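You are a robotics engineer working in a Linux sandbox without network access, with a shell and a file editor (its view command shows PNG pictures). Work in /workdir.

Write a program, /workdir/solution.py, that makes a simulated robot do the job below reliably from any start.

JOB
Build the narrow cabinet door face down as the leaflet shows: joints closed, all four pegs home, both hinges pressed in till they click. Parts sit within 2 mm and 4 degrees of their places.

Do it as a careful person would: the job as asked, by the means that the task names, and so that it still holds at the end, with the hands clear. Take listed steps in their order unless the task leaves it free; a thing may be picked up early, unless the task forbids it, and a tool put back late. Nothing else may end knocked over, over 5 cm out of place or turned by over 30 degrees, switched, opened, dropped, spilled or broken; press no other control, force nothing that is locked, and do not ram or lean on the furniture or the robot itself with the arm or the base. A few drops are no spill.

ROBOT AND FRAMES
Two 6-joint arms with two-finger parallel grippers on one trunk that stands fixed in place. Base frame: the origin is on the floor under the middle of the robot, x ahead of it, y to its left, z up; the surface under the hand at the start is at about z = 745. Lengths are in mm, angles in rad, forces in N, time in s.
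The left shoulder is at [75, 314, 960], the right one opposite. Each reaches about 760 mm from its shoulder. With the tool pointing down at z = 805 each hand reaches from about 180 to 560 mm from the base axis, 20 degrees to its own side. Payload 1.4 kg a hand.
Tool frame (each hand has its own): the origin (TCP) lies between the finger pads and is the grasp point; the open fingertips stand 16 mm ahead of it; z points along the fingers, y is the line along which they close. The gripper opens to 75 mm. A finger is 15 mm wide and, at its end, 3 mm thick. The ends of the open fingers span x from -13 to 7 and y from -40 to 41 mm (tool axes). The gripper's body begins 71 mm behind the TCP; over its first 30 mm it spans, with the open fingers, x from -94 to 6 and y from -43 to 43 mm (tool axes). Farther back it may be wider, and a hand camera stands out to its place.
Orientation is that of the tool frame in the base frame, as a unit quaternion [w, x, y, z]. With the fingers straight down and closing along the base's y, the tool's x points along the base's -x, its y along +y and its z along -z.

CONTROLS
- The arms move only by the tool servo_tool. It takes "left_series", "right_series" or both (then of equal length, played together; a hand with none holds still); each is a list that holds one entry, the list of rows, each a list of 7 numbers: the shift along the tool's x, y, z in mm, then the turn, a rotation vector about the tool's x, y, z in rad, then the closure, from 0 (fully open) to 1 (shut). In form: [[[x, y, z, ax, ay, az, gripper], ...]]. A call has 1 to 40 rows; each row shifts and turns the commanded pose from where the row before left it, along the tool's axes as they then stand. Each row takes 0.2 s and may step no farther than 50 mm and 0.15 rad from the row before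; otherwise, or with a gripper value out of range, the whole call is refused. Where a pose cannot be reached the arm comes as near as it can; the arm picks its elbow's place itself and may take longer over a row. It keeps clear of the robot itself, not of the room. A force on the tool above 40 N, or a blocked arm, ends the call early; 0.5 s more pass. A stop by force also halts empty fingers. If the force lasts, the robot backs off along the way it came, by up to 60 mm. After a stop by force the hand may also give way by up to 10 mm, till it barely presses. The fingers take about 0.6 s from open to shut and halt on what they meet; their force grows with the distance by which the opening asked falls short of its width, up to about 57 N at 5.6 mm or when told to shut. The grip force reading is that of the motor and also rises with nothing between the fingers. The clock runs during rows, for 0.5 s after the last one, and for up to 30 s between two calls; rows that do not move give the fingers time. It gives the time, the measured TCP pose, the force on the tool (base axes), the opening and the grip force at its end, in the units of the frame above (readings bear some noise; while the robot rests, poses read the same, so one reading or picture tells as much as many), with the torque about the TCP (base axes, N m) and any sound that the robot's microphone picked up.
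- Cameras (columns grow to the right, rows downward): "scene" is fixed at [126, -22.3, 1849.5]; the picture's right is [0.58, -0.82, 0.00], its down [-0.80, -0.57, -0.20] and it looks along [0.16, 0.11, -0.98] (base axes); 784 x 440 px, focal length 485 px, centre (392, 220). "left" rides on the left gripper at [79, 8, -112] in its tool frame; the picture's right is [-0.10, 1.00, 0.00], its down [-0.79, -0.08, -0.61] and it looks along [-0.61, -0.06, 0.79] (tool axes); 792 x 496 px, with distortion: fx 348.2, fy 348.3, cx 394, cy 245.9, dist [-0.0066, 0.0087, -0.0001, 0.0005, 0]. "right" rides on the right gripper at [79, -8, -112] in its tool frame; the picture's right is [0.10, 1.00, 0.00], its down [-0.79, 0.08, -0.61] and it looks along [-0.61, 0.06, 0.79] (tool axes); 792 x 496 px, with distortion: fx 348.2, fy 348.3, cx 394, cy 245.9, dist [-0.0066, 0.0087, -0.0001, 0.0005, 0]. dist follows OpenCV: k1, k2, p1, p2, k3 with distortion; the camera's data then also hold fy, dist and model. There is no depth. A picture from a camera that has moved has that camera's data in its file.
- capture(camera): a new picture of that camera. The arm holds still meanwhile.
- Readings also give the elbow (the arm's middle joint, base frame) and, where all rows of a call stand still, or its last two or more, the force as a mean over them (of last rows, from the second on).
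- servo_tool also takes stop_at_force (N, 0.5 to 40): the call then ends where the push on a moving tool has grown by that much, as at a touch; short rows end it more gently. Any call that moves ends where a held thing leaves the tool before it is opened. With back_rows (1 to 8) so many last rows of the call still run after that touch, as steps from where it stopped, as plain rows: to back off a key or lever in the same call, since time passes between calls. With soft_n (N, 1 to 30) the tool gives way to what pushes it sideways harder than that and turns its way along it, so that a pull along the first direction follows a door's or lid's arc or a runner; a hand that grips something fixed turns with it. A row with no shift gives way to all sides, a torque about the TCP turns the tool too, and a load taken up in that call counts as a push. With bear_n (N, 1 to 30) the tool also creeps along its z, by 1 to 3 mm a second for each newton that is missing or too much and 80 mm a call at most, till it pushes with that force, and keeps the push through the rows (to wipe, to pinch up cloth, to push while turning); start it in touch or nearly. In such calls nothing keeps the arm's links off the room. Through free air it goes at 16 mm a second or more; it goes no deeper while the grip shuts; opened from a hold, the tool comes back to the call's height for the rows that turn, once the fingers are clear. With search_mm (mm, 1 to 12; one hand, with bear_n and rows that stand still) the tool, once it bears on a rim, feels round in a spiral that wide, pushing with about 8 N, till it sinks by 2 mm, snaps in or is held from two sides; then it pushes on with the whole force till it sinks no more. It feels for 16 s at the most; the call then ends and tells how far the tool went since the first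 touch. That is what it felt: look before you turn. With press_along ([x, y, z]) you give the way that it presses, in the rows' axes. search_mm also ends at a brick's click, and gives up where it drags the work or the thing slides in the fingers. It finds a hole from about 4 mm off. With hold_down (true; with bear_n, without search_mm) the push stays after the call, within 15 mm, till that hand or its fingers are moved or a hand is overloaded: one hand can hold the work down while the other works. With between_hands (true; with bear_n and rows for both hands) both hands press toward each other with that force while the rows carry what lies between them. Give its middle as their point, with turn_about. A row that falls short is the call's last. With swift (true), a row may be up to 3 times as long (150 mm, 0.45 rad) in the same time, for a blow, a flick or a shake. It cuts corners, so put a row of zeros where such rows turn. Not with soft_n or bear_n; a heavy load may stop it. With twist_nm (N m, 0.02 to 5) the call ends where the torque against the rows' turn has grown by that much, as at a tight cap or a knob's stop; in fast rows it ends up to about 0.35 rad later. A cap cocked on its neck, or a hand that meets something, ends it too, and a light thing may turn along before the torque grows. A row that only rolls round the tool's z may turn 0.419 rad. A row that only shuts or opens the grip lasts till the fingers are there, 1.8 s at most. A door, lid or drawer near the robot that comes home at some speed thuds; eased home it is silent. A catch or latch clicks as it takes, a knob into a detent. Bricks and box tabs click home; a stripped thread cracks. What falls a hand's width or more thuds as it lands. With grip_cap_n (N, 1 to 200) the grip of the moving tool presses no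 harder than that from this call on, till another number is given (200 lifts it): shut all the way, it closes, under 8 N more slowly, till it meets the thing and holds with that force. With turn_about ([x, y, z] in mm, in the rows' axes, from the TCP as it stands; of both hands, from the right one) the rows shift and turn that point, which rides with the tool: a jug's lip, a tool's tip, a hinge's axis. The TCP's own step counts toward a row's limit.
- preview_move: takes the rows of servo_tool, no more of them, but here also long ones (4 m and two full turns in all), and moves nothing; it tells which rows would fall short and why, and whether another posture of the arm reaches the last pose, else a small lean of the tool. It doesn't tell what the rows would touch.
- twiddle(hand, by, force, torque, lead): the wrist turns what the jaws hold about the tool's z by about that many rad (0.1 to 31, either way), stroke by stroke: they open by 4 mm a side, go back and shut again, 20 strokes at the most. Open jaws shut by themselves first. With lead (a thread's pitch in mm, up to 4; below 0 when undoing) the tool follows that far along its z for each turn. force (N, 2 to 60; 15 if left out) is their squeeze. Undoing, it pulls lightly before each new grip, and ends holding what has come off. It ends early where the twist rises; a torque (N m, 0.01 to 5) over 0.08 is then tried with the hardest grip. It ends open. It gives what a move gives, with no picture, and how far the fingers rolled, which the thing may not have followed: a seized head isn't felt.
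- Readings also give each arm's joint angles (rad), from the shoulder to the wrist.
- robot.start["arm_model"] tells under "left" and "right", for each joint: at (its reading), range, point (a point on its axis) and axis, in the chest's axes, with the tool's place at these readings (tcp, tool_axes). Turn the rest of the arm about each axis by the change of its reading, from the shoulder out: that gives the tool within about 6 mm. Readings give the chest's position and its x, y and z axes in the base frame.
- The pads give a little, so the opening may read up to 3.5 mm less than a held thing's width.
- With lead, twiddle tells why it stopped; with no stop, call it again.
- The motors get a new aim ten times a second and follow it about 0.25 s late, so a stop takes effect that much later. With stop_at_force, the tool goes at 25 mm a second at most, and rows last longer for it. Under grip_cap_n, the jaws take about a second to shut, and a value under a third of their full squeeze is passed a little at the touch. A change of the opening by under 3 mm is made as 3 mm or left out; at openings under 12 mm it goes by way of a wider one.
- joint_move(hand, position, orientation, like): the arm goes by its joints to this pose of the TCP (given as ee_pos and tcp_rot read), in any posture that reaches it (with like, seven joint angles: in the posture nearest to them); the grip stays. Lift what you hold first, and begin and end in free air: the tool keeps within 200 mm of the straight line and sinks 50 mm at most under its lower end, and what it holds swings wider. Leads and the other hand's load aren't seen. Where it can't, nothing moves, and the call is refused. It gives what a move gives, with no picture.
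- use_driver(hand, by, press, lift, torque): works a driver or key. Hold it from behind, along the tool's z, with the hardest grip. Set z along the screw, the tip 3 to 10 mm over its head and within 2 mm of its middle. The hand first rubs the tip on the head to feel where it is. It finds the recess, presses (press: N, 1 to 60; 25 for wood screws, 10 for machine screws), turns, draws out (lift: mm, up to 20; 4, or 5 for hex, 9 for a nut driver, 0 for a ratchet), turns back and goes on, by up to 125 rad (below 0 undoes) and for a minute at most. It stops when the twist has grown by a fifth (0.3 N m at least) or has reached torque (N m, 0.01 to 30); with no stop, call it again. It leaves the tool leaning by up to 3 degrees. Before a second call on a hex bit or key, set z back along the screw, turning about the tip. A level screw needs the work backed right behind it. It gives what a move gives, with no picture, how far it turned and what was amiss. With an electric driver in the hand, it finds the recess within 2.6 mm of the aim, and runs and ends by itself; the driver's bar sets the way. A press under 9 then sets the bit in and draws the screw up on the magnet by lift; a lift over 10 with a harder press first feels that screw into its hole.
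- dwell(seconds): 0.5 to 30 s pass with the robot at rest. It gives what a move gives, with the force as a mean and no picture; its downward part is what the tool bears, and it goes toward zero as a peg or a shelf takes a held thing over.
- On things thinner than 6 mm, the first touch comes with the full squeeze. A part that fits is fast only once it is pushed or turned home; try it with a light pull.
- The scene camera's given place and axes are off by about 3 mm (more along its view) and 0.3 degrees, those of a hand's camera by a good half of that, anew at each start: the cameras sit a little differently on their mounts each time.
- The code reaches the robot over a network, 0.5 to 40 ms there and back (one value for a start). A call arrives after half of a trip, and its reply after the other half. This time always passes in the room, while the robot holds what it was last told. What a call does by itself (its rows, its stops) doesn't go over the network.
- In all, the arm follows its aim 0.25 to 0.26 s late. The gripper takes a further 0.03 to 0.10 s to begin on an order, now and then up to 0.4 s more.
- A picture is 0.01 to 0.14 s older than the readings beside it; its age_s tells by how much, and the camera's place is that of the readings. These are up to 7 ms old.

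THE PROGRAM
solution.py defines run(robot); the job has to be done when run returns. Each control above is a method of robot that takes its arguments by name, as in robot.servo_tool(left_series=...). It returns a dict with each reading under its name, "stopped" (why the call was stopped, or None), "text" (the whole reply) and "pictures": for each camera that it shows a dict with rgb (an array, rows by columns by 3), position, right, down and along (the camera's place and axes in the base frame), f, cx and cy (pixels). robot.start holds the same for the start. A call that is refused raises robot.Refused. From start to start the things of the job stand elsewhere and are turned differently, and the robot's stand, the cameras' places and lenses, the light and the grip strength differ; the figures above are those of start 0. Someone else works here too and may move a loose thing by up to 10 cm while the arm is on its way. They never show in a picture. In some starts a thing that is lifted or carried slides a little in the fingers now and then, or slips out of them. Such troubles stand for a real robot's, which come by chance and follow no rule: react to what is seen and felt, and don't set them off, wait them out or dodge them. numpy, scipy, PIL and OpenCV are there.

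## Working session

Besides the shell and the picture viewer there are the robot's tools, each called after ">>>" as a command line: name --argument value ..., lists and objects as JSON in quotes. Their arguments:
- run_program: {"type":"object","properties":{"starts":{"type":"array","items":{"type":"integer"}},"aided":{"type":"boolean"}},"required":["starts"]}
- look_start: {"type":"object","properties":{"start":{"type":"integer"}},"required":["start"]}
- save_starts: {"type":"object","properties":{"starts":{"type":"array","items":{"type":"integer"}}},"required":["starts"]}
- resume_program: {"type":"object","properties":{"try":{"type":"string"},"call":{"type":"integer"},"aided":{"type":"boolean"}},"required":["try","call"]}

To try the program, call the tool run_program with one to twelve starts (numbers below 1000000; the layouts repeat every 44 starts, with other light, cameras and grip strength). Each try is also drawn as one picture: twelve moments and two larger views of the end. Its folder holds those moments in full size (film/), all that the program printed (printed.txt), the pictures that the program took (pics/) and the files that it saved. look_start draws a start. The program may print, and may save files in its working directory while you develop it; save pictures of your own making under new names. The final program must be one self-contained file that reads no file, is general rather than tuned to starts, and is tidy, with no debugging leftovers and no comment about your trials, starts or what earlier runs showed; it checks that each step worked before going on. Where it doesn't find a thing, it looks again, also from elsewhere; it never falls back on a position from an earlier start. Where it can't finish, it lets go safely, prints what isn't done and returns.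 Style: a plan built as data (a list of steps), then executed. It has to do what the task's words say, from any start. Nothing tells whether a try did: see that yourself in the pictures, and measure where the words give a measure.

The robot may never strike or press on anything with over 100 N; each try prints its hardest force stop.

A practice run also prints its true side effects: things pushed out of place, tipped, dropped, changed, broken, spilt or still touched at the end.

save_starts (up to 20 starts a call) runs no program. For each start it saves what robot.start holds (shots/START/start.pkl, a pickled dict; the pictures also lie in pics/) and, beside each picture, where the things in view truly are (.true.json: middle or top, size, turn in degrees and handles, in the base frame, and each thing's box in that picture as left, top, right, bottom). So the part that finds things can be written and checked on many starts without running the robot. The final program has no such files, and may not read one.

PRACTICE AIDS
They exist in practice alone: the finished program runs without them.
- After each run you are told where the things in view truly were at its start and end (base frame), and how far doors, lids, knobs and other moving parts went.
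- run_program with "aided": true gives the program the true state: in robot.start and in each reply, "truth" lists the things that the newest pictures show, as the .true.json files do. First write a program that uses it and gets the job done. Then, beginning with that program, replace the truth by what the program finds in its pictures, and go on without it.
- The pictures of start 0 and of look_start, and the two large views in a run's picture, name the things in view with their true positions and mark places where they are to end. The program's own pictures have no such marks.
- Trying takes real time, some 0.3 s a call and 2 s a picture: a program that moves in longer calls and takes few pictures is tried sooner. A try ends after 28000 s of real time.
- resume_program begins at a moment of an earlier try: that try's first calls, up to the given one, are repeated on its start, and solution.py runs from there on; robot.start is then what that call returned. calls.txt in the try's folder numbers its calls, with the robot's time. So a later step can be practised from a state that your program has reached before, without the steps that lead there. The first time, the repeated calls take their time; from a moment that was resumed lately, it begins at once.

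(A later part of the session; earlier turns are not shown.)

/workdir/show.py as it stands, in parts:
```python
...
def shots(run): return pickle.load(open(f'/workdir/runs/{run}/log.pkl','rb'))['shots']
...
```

View /workdir/v/a.png

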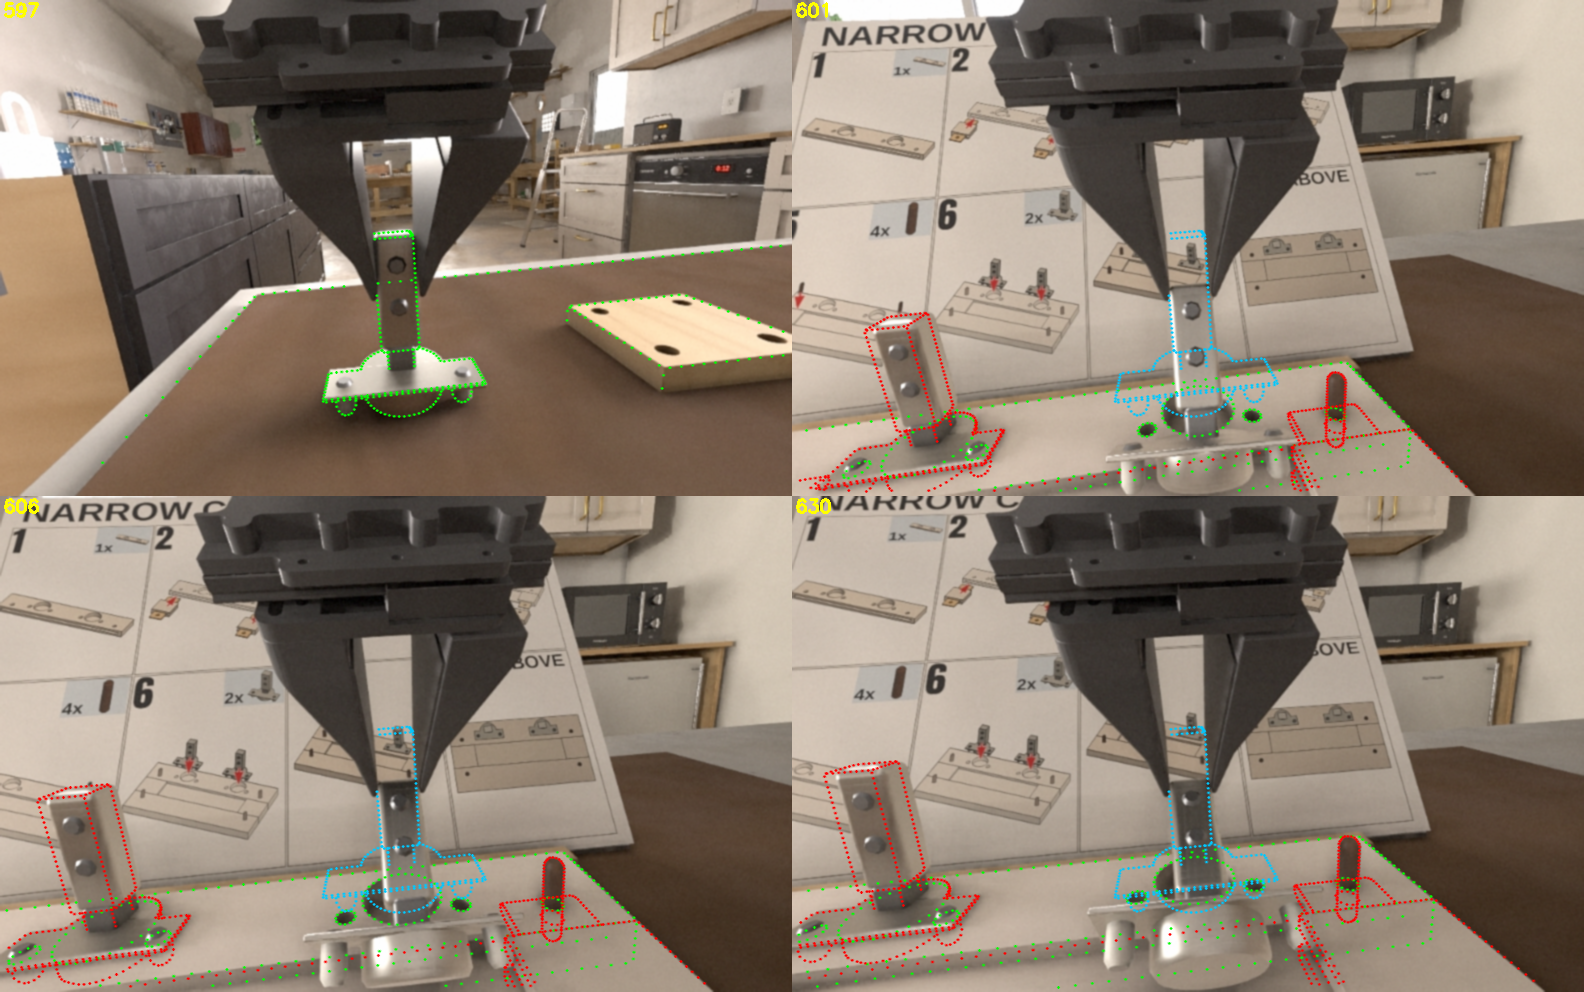

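```bash
cd /workdir; python3 - <<'EOF'
from show import shots
import glob,os,numpy as np
for r in sorted(glob.glob('runs/037_*'))+['runs/032_start0','runs/030_start22']:
    S=shots(os.path.basename(r)); out=[]
    for name in ('hinge','peg'):
        sc=[(s['n'],sc) for s in S for n,T,sc,h in s['things'] if n==name and h]
        v=[x for _,x in sc if x]
        if sc: out.append('%s n%d min %.2f p10 %.2f med %.2f none %s'%(name,len(sc),min(v),np.percentile(v,10),np.median(v),[n for n,x in sc if not x]))
    print(r[5:],' | '.join(out))
EOF
sed -n '/^\[774\]/,/^\[792\]/p' runs/037_start29/notes.txt | sed 's/  */ /g' | cut -c1-120; python3 show.py 037_start29 781 790 -c 2
```

```text
037_start10 
037_start14 hinge n15 min 0.46 p10 0.47 med 0.53 none [] | peg n26 min 0.73 p10 0.75 med 0.89 none [452, 514]
037_start23 
037_start29 hinge n48 min 0.30 p10 0.31 med 0.44 none [599, 601, 606, 630, 672, 776, 781, 797, 815, 827, 829, 838, 841, 853, 856, 900, 904, 909] | peg n26 min 0.69 p10 0.72 med 0.82 none []
037_start34 hinge n8 min 0.35 p10 0.36 med 0.46 none [] | peg n21 min 0.73 p10 0.80 med 0.86 none [337, 379, 425]
037_start38 hinge n14 min 0.41 p10 0.43 med 0.52 none [] | peg n26 min 0.66 p10 0.73 med 0.81 none []
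037_start6 hinge n14 min 0.41 p10 0.42 med 0.47 none [] | peg n23 min 0.58 p10 0.67 med 0.81 none []
037_start9 hinge n15 min 0.41 p10 0.42 med 0.44 none [] | peg n28 min 0.65 p10 0.69 med 0.76 none []
032_start0 hinge n23 min 0.34 p10 0.37 med 0.46 none [] | peg n25 min 0.47 p10 0.50 med 0.64 none [360, 369, 436, 472, 481, 518]
030_start22 hinge n23 min 0.35 p10 0.37 med 0.43 none [] | peg n33 min 0.52 p10 0.55 med 0.66 none [340, 349, 353, 363, 372, 380, 384, 394, 402, 410, 444, 450, 462, 471, 529]
[774] took hinge right True 17.10 [-1.58 0.56 -0.6 0.14 0.13 0.33]
[776] hold right [48.13 1.65 34.22] [ 46.21 -46.45 80.18]
[781] over [ 0.25 0.53 0.8 0.01 -0. -0.01] [48.11 1.64 34.2 ] [0.33 0.41 0.53]
[784] stooped [-0.33 0.61 10.08 0. 0. -0. ] [ 1.7 2.08 -1.9 ]
[784] shove 6.08 0.00 [ 0.3 -0.6 -6.1 -2.2 -2.9 3.5] [0. 0. 0.] [ 1.7 2.08 -1.9 ]
[785] shove 5.91 1.00 [ 0.6 -1.5 -5.9 4.4 2.2 -5.8] [0. 0. 0.] [ 1.26 0.21 -2. ]
[786] shove 6.01 1.00 [-0.6 -1. -6. 1.7 4. -3.1] [ 0.08 -0.23 0. ] [-1.54 -1.77 0.27]
[787] shove 6.42 2.35 [-0.6 -0.9 -6.4 2. 3.9 -2.8] [ 0.04 -0.12 0. ] [ 1.29 -0.26 -3.51]
[788] shove 6.41 4.17 [-0.5 -1. -6.4 1.3 3.9 -3.4] [ 0.02 -0.06 0. ] [ 1.87 -0.33 -5.22]
[790] touch [ 0.39 0.88 9.92 -0. -0. 0. ] [48.08 1.57 34.24]
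[801] over [-0.52 -0.23 -0.74 0. 0.01 0. ] [48.07 1.5 34.25] [0.27 0.27 0.47]
[804] stooped [-1.55 0.32 9.93 -0. 0.02 0. ] [ 2.81 2.01 -2.24]
[804] shove 5.93 0.00 [ 0.4 -0.4 -5.9 0.9 -16. -1.7] [0. 0. 0.] [ 2.81 2.01 -2.24]
[805] shove 5.19 1.00 [-0.7 -0.2 -5.2 5.2 -1.5 -3.7] [0. 0. 0.] [ 0.01 0.24 -0.26]
[806] shove 6.01 2.35 [-0.8 -1.5 -6. 2.9 3.7 -1.4] [0. 0. 0.] [ 0.76 0.27 -1.88]
[807] shove 6.19 2.35 [-1.7 -0.1 -6.2 0.9 6.3 3.9] [-0.12 -0.23 0. ] [-2.66 -2.31 -0.58]
[808] shove 7.16 2.35 [-1.5 0.6 -7.2 -1.5 1. 1.5] [-0.37 -0.24 0. ] [-2.02 -1.94 -0.72]
[809] shove 6.87 2.35 [-0.3 -0.5 -6.9 -1.7 -0.5 -1.9] [-0.59 -0.15 0. ] [-2.62 -1.1 -0.36]
[810] shove 6.78 4.17 [ 0.1 -1.1 -6.8 0.5 2.2 -0.6] [-0.3 -0.08 0. ] [ 0.54 0.09 -3.22]
[812] touch [-1.16 0.85 10. -0. -0. -0. ] [48.03 1.45 34.28]
[815] over [-0.12 -0.25 -0.78 -0.01 -0. -0. ] [48.03 1.45 34.28] [0.28 0.25 0.46]
[818] stooped [ 0.78 -0.45 10.35 -0.02 -0. -0. ] [ 3.03 2.38 -1.47]
[818] shove 6.35 0.00 [-0.8 0.4 -6.4 16.7 1.6 2.6] [0. 0. 0.] [ 3.03 2.38 -1.47]
[819] shove 6.29 1.00 [-0.7 0.4 -6.3 4.3 -1.7 -0.9] [0. 0. 0.] [-1.43 -1.53 0.46]
[820] shove 6.36 2.35 [-0.6 0.5 -6.4 2.8 -1.5 0.6] [0. 0. 0.] [ 2.13 0.26 -3.66]
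[821] shove 7.16 4.17 [-1.3 0.1 -7.2 0.8 1.6 1.2] [0. 0. 0.] [ 3.02 0.45 -5.46]
[823] touch [ 0.78 -0.2 10.19 -0. -0. -0. ] [48.07 1.39 34.28]
[829] over [-0.05 0.05 -0.94 -0.01 0. -0. ] [48.07 1.39 34.28] [0.27 0.23 0.45]
[832] stooped [ 1.93 -0.28 10.74 -0.01 0.01 0. ] [ 2.65 1.41 -1.85]
[832] shove 6.74 0.00 [-0.7 0.3 -6.7 10.4 -5.7 -2.2] [0. 0. 0.] [ 2.65 1.41 -1.85]
[833] shove 7.75 1.00 [-2.2 -1.5 -7.8 -4.9 5.1 1.5] [0. 0. 0.] [-1.89 -2.2 1.59]
[834] shove 7.99 1.00 [-0.6 0.1 -8. 2.7 -0.4 0.2] [-0.32 -0.23 0. ] [-1.61 -1.8 0.34]
[835] shove 7.87 2.35 [-0.6 0.2 -7.9 3. -0.5 0.2] [-0.16 -0.11 0. ] [ 0.72 -0.15 -1.93]
[836] shove 8.38 4.17 [-1.2 -0.1 -8.4 1.2 2.4 0.9] [-0.08 -0.06 0. ] [ 1.31 0.23 -4.1 ]
[838] touch [ 1.71 0.05 11.07 -0. 0. -0. ] [48.07 1.39 34.28]
[841] over [0.25 0.29 0.12 0. 0.01 0. ] [48.07 1.39 34.28] [0.27 0.23 0.45]
[844] stooped [-1.05 2.05 9.36 0. 0.02 0. ] [ 2.34 1.85 -1.66]
[844] shove 5.36 0.00 [ 0.5 -0.9 -5.4 -4.3 -20.8 -0.5] [0. 0. 0.] [ 2.34 1.85 -1.66]
[845] shove 7.27 1.00 [-1.3 -1.9 -7.3 -3.6 5.6 -0.1] [0. 0. 0.] [-2.65 -1.87 1.62]
[846] shove 5.78 1.00 [ 0.1 1.2 -5.8 6.3 -1.8 0.8] [-0.19 -0.28 0. ] [-1.86 -1.92 1.08]
[847] shove 6.44 2.35 [-0.3 0.2 -6.4 0.6 -0. 0.8] [-0.1 -0.14 0. ] [ 1.01 0.01 -2.14]
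[848] shove 6.43 4.17 [-0.5 0.4 -6.4 1.8 1.4 0.5] [-0.05 -0.07 0. ] [ 1.72 0.19 -4.67]
[850] touch [-0.17 1.16 10.01 -0. 0. -0. ] [48.02 1.35 34.27]
[856] over [ 0.01 -0.25 0.03 -0.01 0. -0.01] [48.02 1.35 34.27] [0.27 0.21 0.44]
[859] stooped [ 0.79 -2.8 9.94 -0.01 0.01 -0.02] [ 2.47 1.48 -1.82]
[859] shove 5.94 0.00 [-1.2 1.6 -5.9 9. -6.8 15.8] [0. 0. 0.] [ 2.47 1.48 -1.82]
[860] shove 6.98 0.00 [-2.2 -2.8 -7. -7.8 1.5 -0.3] [-0.18 0.24 0. ] [-2.52 -1.82 1.06]
[861] shove 6.58 0.00 [-1.8 -2.8 -6.6 -4.4 0.3 -5. ] [-0.52 -0.18 0. ] [-2.45 -1.66 1.6 ]
[862] shove 7.05 0.00 [-1.4 -0.5 -7. 2.7 2.7 -1.9] [-0.79 -0.59 0. ] [-2.47 -2.61 1.55]
[863] shove 6.85 0.00 [-1.2 -0.8 -6.8 -2.1 1.8 2.8] [-1. -0.67 0. ] [-1.95 -1.71 1.49]
[864] shove 6.73 0.00 [ 0.1 1.4 -6.7 8.5 0.5 -2.1] [-1.17 -0.79 0. ] [-2.32 -2.52 1.15]
[865] shove 9.26 0.00 [-2. -1.1 -9.3 -1.3 5. -0.6] [-1.16 -0.58 0. ] [0.34 0.61 1.55]
[866] shove 7.58 0.00 [ 2.1 2.2 -7.6 10.3 -10.1 -0.2] [-1.46 -0.75 0. ] [-2.17 -1.84 0.92]
[867] shove 6.38 0.00 [ 0.7 0.8 -6.4 4.2 -4.8 0.8] [-0.73 -0.37 0. ] [ 0.82 0.25 -1.67]
[868] shove 5.62 0.00 [ 0.6 -0.4 -5.6 -2.3 -4.4 1.7] [-0.37 -0.19 0. ] [ 1.15 0.64 -1.6 ]
[869] shove 5.51 1.00 [-0.4 -0.6 -5.5 -0.7 -0.5 -0.7] [-0.18 -0.09 0. ] [ 1.21 0.52 -1.38]
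[870] shove 6.12 2.35 [-0.9 -0.3 -6.1 0.3 2.3 1.1] [-0.09 -0.05 0. ] [ 1.45 0.56 -2.39]
[871] shove 5.76 4.17 [-0.7 -0. -5.8 0.8 2. 1.3] [-0.05 -0.02 0. ] [ 2.18 0.4 -4.77]
[873] touch [ 0.91 -0.59 9.84 -0. -0. -0. ] [48.05 1.32 34.25]
[880] over [-0.56 0.18 -1.31 0. 0.01 0.01] [48.05 1.29 34.24] [0.26 0.19 0.43]
[883] stooped [-2.37 1.12 9.69 -0. 0.02 0.02] [ 3.05 2.11 -1.03]
[883] shove 5.69 0.00 [ -0.1 -1.3 -5.7 3.6 -18.5 -19.2] [0. 0. 0.] [ 3.05 2.11 -1.03]
[884] shove 5.92 1.00 [-2.6 -0.3 -5.9 -6.6 -2.2 0.9] [0. 0. 0.] [-0.09 -0.01 -0.35]
[885] shove 6.84 1.00 [-2.1 -0.7 -6.8 -2.1 2.7 -0.8] [-0.38 -0.04 0. ] [-2.24 -1.63 1.27]
[886] shove 7.38 1.00 [-0.6 0.5 -7.4 -0.3 -2.4 1. ] [-0.69 -0.14 0. ] [-2.98 -1.53 1.23]
[887] shove 5.81 1.00 [ 0.4 -0.5 -5.8 1.3 -3.3 -0.8] [-0.35 -0.07 0. ] [ 0.26 -0.13 -1.08]
[888] shove 5.93 2.35 [ 0.3 -0.1 -5.9 2.6 -2.5 0.9] [-0.17 -0.04 0. ] [ 0.94 0.33 -1.65]
[889] shove 6.42 4.17 [-0. -0.1 -6.4 2.2 -0.9 1.9] [-0.09 -0.02 0. ] [ 0.93 0.95 -4.06]
[891] touch [-2.6 0.03 10.17 -0. 0. -0. ] [48.07 1.26 34.22]
[909] over [-0.11 0.28 0.16 -0.01 -0.01 -0. ] [48.07 1.26 34.22] [0.27 0.18 0.43]
[912] stooped [ 0.81 -0.95 10.59 -0.02 -0.01 -0.01] [ 3.68 2.56 -2.48]
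[912] shove 6.59 0.00 [-0.8 1. -6.6 18.2 6.6 12.8] [0. 0. 0.] [ 3.68 2.56 -2.48]
[913] shove 7.18 1.00 [-1.3 0.7 -7.2 4.8 1.5 4.5] [0. 0. 0.] [-0.72 -1.68 0.3 ]
[914] shove 6.84 1.00 [-0.6 -0.7 -6.8 -0.9 -1.5 -0.4] [-0.19 0.11 0. ] [-2.01 -1.66 1.09]
[915] shove 5.71 1.00 [-0.2 -0.6 -5.7 -0.5 -2.8 -1.2] [-0.1 0.05 0. ] [ 1.59 -0.09 -1.88]
[916] shove 5.88 2.35 [-0.3 -0.8 -5.9 -1.2 -2.1 -1.4] [-0.05 0.03 0. ] [ 2.62 0.17 -3.73]
[917] shove 6.46 4.17 [-0.8 -0.6 -6.5 -0.9 0.3 0.9] [-0.02 0.01 0. ] [ 3.44 0.69 -4.78]
[919] touch [ 0.68 0.96 10.07 0. -0. 0. ] [48.09 1.23 34.21]
[920] SETBACK the hinge does not find its hole
[931] STEP right hinge 7 inf
[931] fetch hinge left 1.91 True [-177.53 -59.57 -0.13] 0.01 grip [-4.49 0. 60.19] [ 0.64 0. -0.77]
[936] SETBACK the hinge is not where it was
[938] find hinge True
[940] confirm hinge 0 0
[940] unconfirmed hinge True 75.74
[942] confirm hinge 0.37 0.36
[942] STEP right hinge 8 inf
[942] fetch hinge right 6.12 False [-172.96 -57.96 2.43] 4.47 grip [ 6.49 -0. 60.19] [-0.64 0. -0.77]
[952] took hinge right True 17.50 [-0.43 -0.35 -0.37 -0.12 0.02 0.37]
[962] fetch hinge left 1.86 True [-175.7 -118.17 -0.13] 0.00 grip [-4.49 0. 60.19] [ 0.64 0. -0.77]
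[972] took hinge left True 17.50 [-0.26 -0.55 -0.42 -0.01 -0.09 0.29]
[974] hold left [34.85 -0.3 49.39] [-31.3 -31.36 -86.11]
[987] over [0.15 0.18 0.64 0. 0. 0. ] [34.89 -0.49 49.35] [0.27 0.17 0.39]
[990] stooped [ 0.75 0.68 10.52 0.01 0. 0.01] [ 0.31 -0.39 -0.24]
[990] shove 6.52 0.00 [-0.7 -0.7 -6.5 -5.5 -4.8 -9.7] [0. 0. 0.] [ 0.31 -0.39 -0.24]
[991] shove 3.65 0.00 [-0.9 0. -3.7 -2.1 2.2 0.1] [0. 0. 0.] [-2.75 1.86 1.04]
[992] shove 3.24 1.00 [-0.8 0. -3.2 -1.5 2.2 -0.6] [0. 0. 0.] [-2.71 1.21 1.29]
[993] shove -0.95 0.60 [-0.4 0.7 0.9 3.9 2.1 -3.8] [0. 0. 0.] [-0.2 -0.71 -0.47]
[995] touch [ 0.32 -0.64 2.96 -0. -0. 0. ] [34.87 -0.52 49.36]
[995] shove 4.96 0.00 [-0.3 0.6 -5. 3.2 1.5 -2.6] [0. 0. 0.] [-1.03 0.04 -0.45]
[996] shove 3.37 0.00 [-0.2 0.5 -3.4 0.6 2.2 4.9] [0. 0. 0.] [ 0.22 0.05 -0.42]
[997] shove 2.38 0.00 [ 0. 0.4 -2.4 1.9 1.3 -0.3] [0. 0. 0.] [ 1. -0.13 -1.28]
[998] shove 2.48 1.00 [ 0.2 0.8 -2.5 0.4 2.2 -0. ] [0. 0. 0.] [ 2.27 -0.59 -2.38]
[999] shove 2.80 2.35 [-0.6 -0.3 -2.8 0.5 3.3 -2.5] [0. 0. 0.] [ 1.86 -0.03 -3.6 ]
[1000] shove 3.07 4.17 [-0.8 0.2 -3.1 2.3 3.7 -1.4] [0. 0. 0.] [ 1.76 0.32 -4.27]
[1001] press 10 [ 0.73 -0.68 -0.14 -0. -0. 0. ] [ 0.6 0.49 -11.61] None
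[1002] press 16 [ 3.77 -2.01 4.32 -0. -0.02 0. ] [ 1.45 0.43 -17.68] stopped in row 7 (left hand): the arm was blocked; 
[1003] press 22 [ 4.12 -1.64 2.86 -0. -0.02 -0. ] [ -1.75 1.17 -20.7 ] snap stopped in row 11 (left hand): the arm was b
[1008] TRUTH boredsti [566, 98, 763] y0 t0; plainsti [466, 98, 763] y180 t0; presshin [569, 159, 798] y0 t0; presshin [5
[1008] PASSED right hinge
[1008] ckpt s10 call 1008
[1008] STEP panel centred 1 1.82
[1010] gauge -2.98 0.00 [-2. 2.] True
[1010] TRUTH boredsti [566, 98, 763] y0 t0; plainsti [466, 98, 763] y180 t0; doorpan [517, 96, 760] y180 t0;
[1010] push right 70 [ 0.57 0. -0.82] [-14.89 0. 20.8 ]
[1018] shove 9.41 0.00 [ -0.5 9.4 0.6 -11.4 -4.5 3.4] [0. 0. 0.] [ 0.64 -0.03 0.29]
[1019] shove 5.13 0.00 [-3.4 5.1 -3.9 1.4 10.9 -2. ] [0. 0. 0.] [1.3 0.3 0.19]
[1020] shove 6.48 0.00 [ 1.2 6.5 2.4 5.2 -8.8 1.8] [-0.52 0. -0.58] [ 0.13 0.4 -0.65]
[1021] shove 5.62 0.00 [ 1.1 5.6 0.7 1. -4.7 -1.7] [-0.34 0. -0.22] [-3.28 -1.12 0.65]
[1022] shove 5.60 0.00 [ 0.8 5.6 -0.3 0.3 -3.1 -1.5] [-0.17 0. -0.12] [-2.51 -0.92 0.49]
[1023] shove 4.65 0.50 [ 0. 4.7 -0.3 2.7 -2.7 4.3] [-0.09 0. -0.06] [ 2.63 1.08 -0.54]
[1024] shove 3.59 1.09 [-1.7 3.6 -0.5 9.5 4.6 3.6] [-0.04 0. -0.03] [ 2.96 2.19 -0.6 ]
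[1025] shove 2.64 1.09 [-1.8 2.6 -1. 4.8 8.3 -2.5] [-0.3 0. -0.1] [-1.79 0.33 0.48]
[1026] shove 1.76 1.09 [-0.6 1.8 -0.6 3.5 4.4 -2.5] [-0.58 0. -0.26] [-2.89 0.25 0.38]
[1027] shove 3.45 1.78 [-2.1 3.5 1.1 2.3 -3.4 7.9] [-0.29 0. -0.13] [ 3.3 3.52 -0.26]
[1028] shove 2.66 1.78 [ 1.2 2.7 0.5 -0.3 -5.6 2.4] [-0.61 0. 0.04] [-3.22 1.14 0.81]
[1029] shove 2.88 2.59 [-0.3 2.9 0.2 0.8 -4.6 5.7] [-0.31 0. 0.02] [ 3.08 3.39 -0.59]
[1030] shove -2.24 2.07 [-1.1 -2.2 -2. -0.6 3.1 -3. ] [-0.15 0. 0.01] [ 3.13 3.14 -0.42]
[1036] gauge 5.51 8.49 [-2. -2.] True
[1036] TRUTH boredsti [565, 104, 763] y-1 t0; plainsti [465, 105, 763] y180 t0; doorpan [517, 102, 760] y179 t0;
[1036] slid 4.50 6.74 {1: np.float64(-1.7546545628209556), -1: 0.0}
[1036] push left 70 [ 0.5 0. -0.87] [-14.82 0. 20.99]
[1040] shove 8.21 0.00 [ 0.1 -8.2 -0.6 -1.6 -0.3 -3.3] [0. 0. 0.] [ 0.04 -0.71 -0.76]
[1041] shove 5.09 0.00 [-0.4 -5.1 -0.1 -2.1 0.1 -4.4] [0. 0. 0.] [-0.2 -0.43 -0.94]
[1042] shove 1.68 0.00 [ 0.2 -1.7 0. -1.2 -2.2 -3.4] [0. 0. 0.] [-2.58 -0.82 0.4 ]
[1043] shove 1.88 0.15 [ 0.4 -1.9 -0. -1.2 -3.9 -6.8] [0. 0. 0.] [-2.55 -1.27 0.78]
[1044] shove 1.99 0.31 [ 0.3 -2. -0. -1.4 -3.7 -6.5] [0. 0. 0.] [-1.97 -1.22 0.87]
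[1045] shove 1.09 0.31 [-0.1 -1.1 0. -1.8 -1.7 -4.4] [0. 0. 0.] [-2.31 -1.86 1.15]
[1046] shove 1.11 0.47 [-0.5 -1.1 -0.9 -1.9 0.4 -4.4] [0. 0. 0.] [-2.34 -1.81 1.5 ]
[1047] shove 1.21 0.65 [-0.1 -1.2 0.2 -2.2 0.2 -2.7] [0. 0. 0.] [-0.18 -2.67 -3.69]
[1048] shove 1.31 0.83 [ 0.3 -1.3 0.2 -2.4 -0.7 -0.9] [0. 0. 0.] [ 1.07 -2.2 -3.72]
[1049] shove 1.05 1.03 [ 0.3 -1.1 0.1 -0.6 -1.2 -2. ] [0. 0. 0.] [ 0.14 -2.45 -3.65]
[1050] shove 1.21 1.23 [-0.1 -1.2 0.1 -1. -0.2 -4. ] [0. 0. 0.] [-0.68 -2.7 -3.81]
[1051] shove 1.36 1.45 [ 0.2 -1.4 0.1 -1.4 -4.1 -11. ] [0. 0. 0.] [-0.12 -2.33 -2.98]
[1052] shove 1.51 1.67 [ 0. -1.5 0.1 -1.8 -2.3 -8.1] [0. 0. 0.] [ 0.61 -2.96 -3.33]
[1053] shove 0.65 1.67 [ 0.1 -0.6 0.2 -2.3 -2.3 -6. ] [0. 0. 0.] [ 0.64 -3.24 -4.14]
[1054] shove 0.65 1.91 [ 0.1 -0.6 0.2 -2.3 -2.3 -6. ] [0. 0. 0.] [ 0.59 -4.09 -3.97]
[1055] shove 0.82 2.16 [ 0.1 -0.8 0.2 -2.8 -1.8 -5.3] [0. 0. 0.] [ 0.99 -3.15 -3.66]
[1056] shove 1.00 2.42 [ 0.1 -1. 0.2 -3.3 -1.8 -5.4] [0. 0. 0.] [ 0.49 -3.67 -4.07]
[1057] shove 0.80 2.70 [ 0. -0.8 0.1 -1.6 -1.7 -5.7] [0. 0. 0.] [ 1.84 -3.24 -3.63]
[1058] shove 0.01 2.70 [-0.1 -0. -0.1 3.4 -0.5 -4.2] [0. 0. 0.] [ 0.4 -3.45 -3.23]
[1062] gauge 3.50 -2.01 [0.01 0.01] True
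[1062] TRUTH boredsti [565, 102, 763] y-1 t0; plainsti [465, 103, 763] y179 t0; doorpan [517, 102, 760] y179 t0;
[1062] slid -2.00 1.99 {1: np.float64(-1.7546545628209556), -1: np.float64(-0.015775940860147886)}
[1062] PASSED panel centred
[1062] ckpt s11 call 1062
[1064] END [] time 1764.10 cpu 214.47
```

View /workdir/v/a.png

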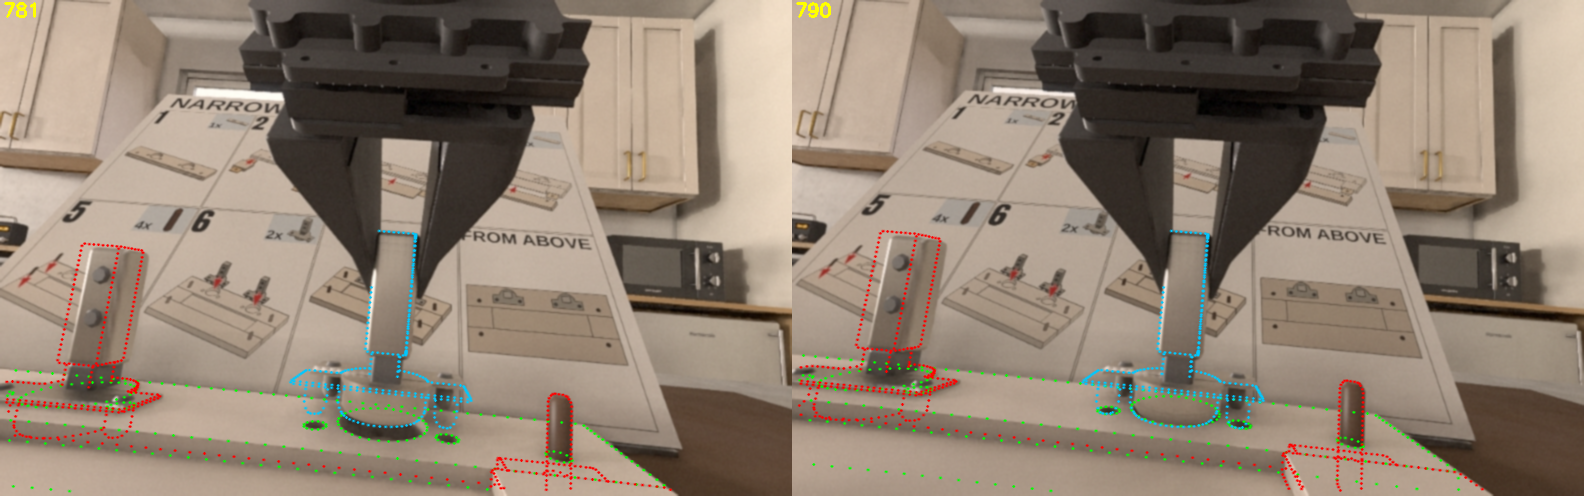

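```bash
cd /workdir; ls; wc -l src/*.py; cat src/p5_arm.py
```

```text
__pycache__
build.py
cfg.py
dev.py
devrun.py
ed.py
jl.py
kin.py
mk_hinge.py
mont.py
multi.py
nt.sh
off.py
old
pics
replay.py
runs
shapes.py
shots
show.py
solution.py
src
start0
stops.py
stub.py
t.py
t2.py
t_cap.py
t_close.py
t_dims.py
t_fing.py
t_flip.py
t_force.py
t_fric.py
t_fric2.py
t_fric3.py
t_fric4.py
t_gauge.py
t_groove.py
t_hinge.py
t_lying.py
t_margin.py
t_n3.py
t_noise.py
t_noise2.py
t_peg.py
t_peg2.py
t_peg3.py
t_plan.py
t_push.py
t_survey.py
tr.py
truth.py
tt.py
two.sh
v
vis.py
   168 src/p1_geometry.py
   180 src/p2_shapes.py
   184 src/p3_vision.py
   142 src/p4_chart.py
   250 src/p5_arm.py
   473 src/p6_shop.py
    58 src/p7_parts.py
   337 src/p8_hands.py
   470 src/p9_job.py
  2262 total
from p4_chart import *
# ---------------------------------------------------------------- driving one arm

LEADS = np.array([(-0.9, 6.1), (-3.1, 21.6), (-2.5, 14.4), (0.3, 13.2), (0, 14.8), (-0.7, 13.5)]) / 1000
LEADS_PER_LOAD = np.array([(0, 0), (-7.9, 20.3), (-5.3, 6.6), (-3, 6), (0, 0), (0, 0)]) / 1000
LEAD_SPREAD = np.array([variances(0.003, 0.002)] * 6)
SCATTER = np.array([0.0015, 0.003, 0.0045, 0.002, 0.0013, 0.002])
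PITCHING = np.array([0, 1, 1, 1, 0, 0], bool)
SUBSETS = [np.array(bits, bool) for bits in itertools.product((0, 1), repeat=6)]


class Arm:
    """Moves a soft arm by its joints' aims, which are set ahead of the goal by the friction and by the force wanted."""

    def __init__(self, robot, hand, chart):
        self.robot, self.hand, self.chart = robot, hand, chart
        self.reply = robot.start
        self.q = read_joints(self.reply, hand)
        self.aim, self.strain = self.q.copy(), np.zeros(6)
        self.learnt, self.unsure = np.zeros((6, 2)), LEAD_SPREAD.copy()
        self.closure, self.load, self.hold, self.width = 0.0, None, np.eye(4), 0.0
        self.in_step, self.heard = True, ''

    def leads(self, q):
        """Each joint's bias and friction: it comes to rest behind its aim by the one, plus or minus the other."""
        bias, friction = (LEADS + LEADS_PER_LOAD * loads(self.hand, q)[:, None] + self.learnt).T
        return bias, np.maximum(friction, 0.003)

    @property
    def effort(self):
        """Which way each joint was last driven against its friction, and how far it is strained beyond that."""
        bias, friction = self.leads(self.q)
        lead = self.aim - self.q - bias
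        way = np.clip((lead - self.strain) / friction, -1, 1)
        return np.array([way, lead - friction * way])

    @property
    def give(self):
        """How far the true joints lie from their readings by play and flex."""
        errors = self.chart.errors[self.hand]
        return (np.array([errors[PLAY], errors[FLEX]]) * self.effort).sum(0)

    @property
    def tool(self):
        return self.chart.tool(self.hand, self.q, self.effort)

    @property
    def opening(self):
        return self.reply[self.hand + '_opening']

    @property
    def holds(self):
        """Whether the fingers stand as far apart as they did on the load."""
        return self.load is not None and self.opening > self.width - 2.5

    @property
    def clicked(self):
        return 'snap' in self.heard or 'click' in self.heard

    @property
    def force(self):
        """What the tool presses with."""
        return -np.array(self.reply.get(self.hand + '_mean force', self.reply[self.hand + '_ft_force']))

    def presses(self, times=1.0):
        """Whether the force is so many times more than friction and a load can account for."""
        return abs(self.force[2]) > 3.5 * times or np.linalg.norm(self.force[:2]) > 5.5 * times

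    def joints(self, T, margin=0.06):
        """The joints for the true tool pose T, or None where that leaves too little room to press and correct."""
        q = self.chart.joints(self.hand, T)
        if q is None or q[2] < 0.5 or (q < JOINT_LOW + margin).any() or (q > JOINT_HIGH - margin).any():
            return None
        return q

    def take_in(self, reply):
        q = read_joints(reply, self.hand)
        self.chart.travelled(self.hand, np.linalg.norm(q - self.q))
        self.reply, self.q = reply, q
        self.heard += str(reply.get('heard') or '')
        if self.load:
            self.load.T = self.tool @ self.hold

    def send(self, aims, rest=2, pace=35.0, **options):
        """Plays the aims as rows; returns whether all of them ran."""
        rows, here = [], forward(self.hand, self.aim)
        for aim in aims:
            start, aim = self.aim, np.clip(aim, JOINT_LOW + 0.005, JOINT_HIGH - 0.005)
            move = gap(here, forward(self.hand, aim))
            count = int(max(np.linalg.norm(move[:3]) / pace, np.linalg.norm(move[3:]) / 0.11, abs(aim - start).max() / 0.15)) + 1
            for k in range(1, count + 1):
                there = forward(self.hand, start + (aim - start) * k / count)
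                step = inv(here) @ there
                rows.append([*map(float, step[:3, 3]), *map(float, rotvec(step)), self.closure])
                here = there
            self.aim = aim
        rows += [[0.0] * 6 + [self.closure]] * rest
        for first in range(0, len(rows), 40):
            self.take_in(self.robot.servo_tool(**{self.hand + '_series': [rows[first:first + 40]]}, **options))
            if self.reply['stopped']:
                self.lose_aim()
                return False
        return True

    def lose_aim(self):
        self.aim, self.in_step = self.q.copy(), False
        self.strain, self.learnt = np.zeros(6), np.zeros((6, 2))

    def resync(self):
        """Makes the commanded pose known again; the hand has to be in free air."""
        T = forward(self.hand, self.q)
        x, y, z, w = Rotation.from_matrix(T[:3, :3]).as_quat()
        aim = self.q.copy()
        try:
            self.take_in(self.robot.joint_move(hand=self.hand, position=T[:3, 3].tolist(), orientation=[w, x, y, z],
                                               like=self.reply[self.hand + '_joint angles']))
        except self.robot.Refused:
            return
        self.aim, self.in_step = aim, True
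        self.strain, self.learnt = np.zeros(6), np.zeros((6, 2))

    def grip(self, opening, rest=4):
        self.closure = float(np.clip(1 - opening / 75, 0, 1))
        self.send([], rest)

    def strain_for(self, force, point):
        """How far the aims have to lead for the tool to press with force at a point of the tool frame."""
        return self.rates(point)[:3].T @ np.array(force, float) / 1000 / STIFFNESS

    def follow(self, path, force=(0, 0, 0), point=(0, 0, 0), free=True, rest=2, pace=35.0, calm=False):
        """Runs along a list of joint positions, pressing with force; in free air it learns the friction.

        With calm, the pitching joints that are not to move are left to their friction, so that no jitter shifts them.
        """
        play, spring = self.chart.errors[self.hand][PLAY], 1 - self.chart.errors[self.hand][FLEX]
        before, last, way = self.q.copy(), self.q + self.give, np.zeros(6)
        old, aims, (bias, friction) = self.strain, [], self.leads(self.q)
        aim = self.q + bias + np.clip(self.aim - spring * old - self.q - bias, -friction, friction) * ~(PITCHING & calm)
        self.strain = self.strain_for(force, point) + (self.strain_for(UP * self.load.weight, self.hold[:3, 3]) if self.load else 0)
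        for k, q in enumerate(path):
            moves = abs(q - last) > 0.0012
            way, last = np.where(moves, np.sign(q - last), way), np.where(moves, q, last)
            bias, friction = self.leads(q)
            aim = np.where(moves, q + (friction - play) * way + bias, aim)
            aims.append(aim + spring * (old + (self.strain - old) * min(1, (k + 1) / min(len(path), 4))))
        if not self.send(aims, rest, pace):
            raise Setback('the %s arm was stopped: %s' % (self.hand, self.reply['stopped']))
        trace(self, way, before, free)
        if free and self.presses(2.2):
            raise Setback('the %s hand has met something' % self.hand)
        if free and not self.presses():
            self.learn(way, self.q - before)

    def learn(self, way, moved):
        """A Kalman filter for each joint's bias and friction, fed with how far it has come to rest behind its aim."""
        kept = np.exp(-3 * np.linalg.norm(moved) - 0.08)
        self.learnt *= (kept if self.in_step else 1, kept)
        self.unsure = kept ** 2 * self.unsure + (1 - kept ** 2) * LEAD_SPREAD * (1 if self.in_step else 4, 1)
        bias, friction = self.leads(self.q)
        miss = np.clip(self.aim - self.strain - self.q - bias - friction * way, -0.015, 0.015)
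        H = np.c_[np.ones(6), way] * ((way != 0) & ((abs(moved) > 0.002) | (miss * way > 0)))[:, None]
        PH = np.einsum('jab,jb->ja', self.unsure, H)
        gain = PH / ((PH * H).sum(1) + 0.003 ** 2)[:, None]
        self.unsure -= gain[:, :, None] * PH[:, None]
        self.learnt += gain * miss[:, None]

    def line(self, T, start=None, step=8.0):
        """The joint positions along the straight way to the true tool pose T."""
        start = self.tool if start is None else start
        move = gap(start, T)
        count = int(max(np.linalg.norm(move[:3]) / step, np.linalg.norm(move[3:]) / (0.005 * step))) + 1
        path = [self.joints(nudge(start, move * k / count), 0.01) for k in range(1, count + 1)]
        if any(q is None for q in path):
            raise OutOfReach('the %s arm cannot reach that far' % self.hand)
        return path

    def straight(self, T, step=8.0, **how):
        self.follow(self.line(T, step=step), **how)

    def press(self, force, point):
        """Bears down with force from where the tool stands; a soft arm that does so may count as blocked."""
        try:
            self.follow([self.q + self.give] * 4, -UP * force, point, free=False, rest=3)
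        except Setback:
            if 'left the tool' in self.reply['stopped']:
                raise

    def ease(self, way, back=0.6):
        """Stops pressing along way."""
        self.straight(at(*-back * way) @ self.tool, free=False, pace=12.0)
        self.unburden()

    def unburden(self):
        """Draws the aims back till the tool hardly presses, so that nothing jumps when it comes free."""
        for again in range(7):
            if not self.presses(1.3):
                return
            if again:
                self.learnt[:, 0] -= 0.8 * self.strain_for(self.force, (0, 0, 0))
                self.in_step = False
            self.strain = np.zeros(6)
            self.send([self.q + self.leads(self.q)[0]], pace=12.0)

    def miss(self, T, point=(0, 0, 0)):
        tool = self.tool
        return np.r_[apply(T, point) - apply(tool, point), rotvec(T[:3, :3] @ tool[:3, :3].T)]

    def rates(self, point):
        """How a point of the tool moves with each joint."""
        return jacobian(self.hand, self.q + self.chart.errors[self.hand][OFFSETS], point)

    def fall(self, point):
        """How a point of the tool moves for each mm that the shoulder alone lowers it."""
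        return self.rates(point)[:3, 1] / -self.rates(point)[2, 1]

    def stoop(self, drop, point):
        """Lowers a point of the tool gently by the shoulder alone, so that it stays on a known arc."""
        floor = apply(self.tool, point)[2] - min(drop, 10)
        for extra in (0, 2, 5):
            left = apply(self.tool, point)[2] - floor
            if left > 0.8 and not self.presses(1.3):
                self.follow([self.q + self.give + np.eye(6)[1] * (left + extra) / -self.rates(point)[2, 1]], free=False, pace=4.0, calm=True)

    def astray(self, T, tolerance, point, way=UP):
        """The miss in tolerances, and the weights that give it; the first two are taken across way."""
        weights = np.eye(6)
        weights[:2, 2] = -way[:2] / way[2]
        weights /= np.array(tolerance, float)[:, None]
        return weights @ self.miss(T, point), weights

    def settle(self, T, tolerance, point=(0, 0, 0), way=UP, tries=7, **how):
        """Corrects until a point of the tool is within tolerance of its place, by as few and as fine joints as will do."""
        for k in range(tries):
            miss, weights = self.astray(T, tolerance, point, way)
            if abs(miss).max() <= 1 + 0.2 * k:
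                return
            if (abs(miss) > np.maximum(1, np.repeat((4, 0.04), 3) / tolerance)).any():
                self.straight(T, point=point, **how)
                continue
            J = weights @ self.rates(point)
            scatter = SCATTER / np.where(PITCHING, max(np.sin(self.q[2] - 0.24), 0.2), 1)
            options = []
            for used in SUBSETS[1:]:
                A = J[:, used]
                step = np.zeros(6)
                step[used] = np.linalg.solve(A.T @ A + 100 * np.eye(used.sum()), A.T @ miss)
                step /= max(1, abs(step).max() / 0.04)
                options.append((np.sum((miss - J @ step) ** 2) + 0.3 * np.sum((A * scatter[used]) ** 2), step))
            step = min(options, key=lambda option: option[0])[1]
            self.follow([self.q + self.give + step], point=point, pace=6.0, calm=True, **how)
```

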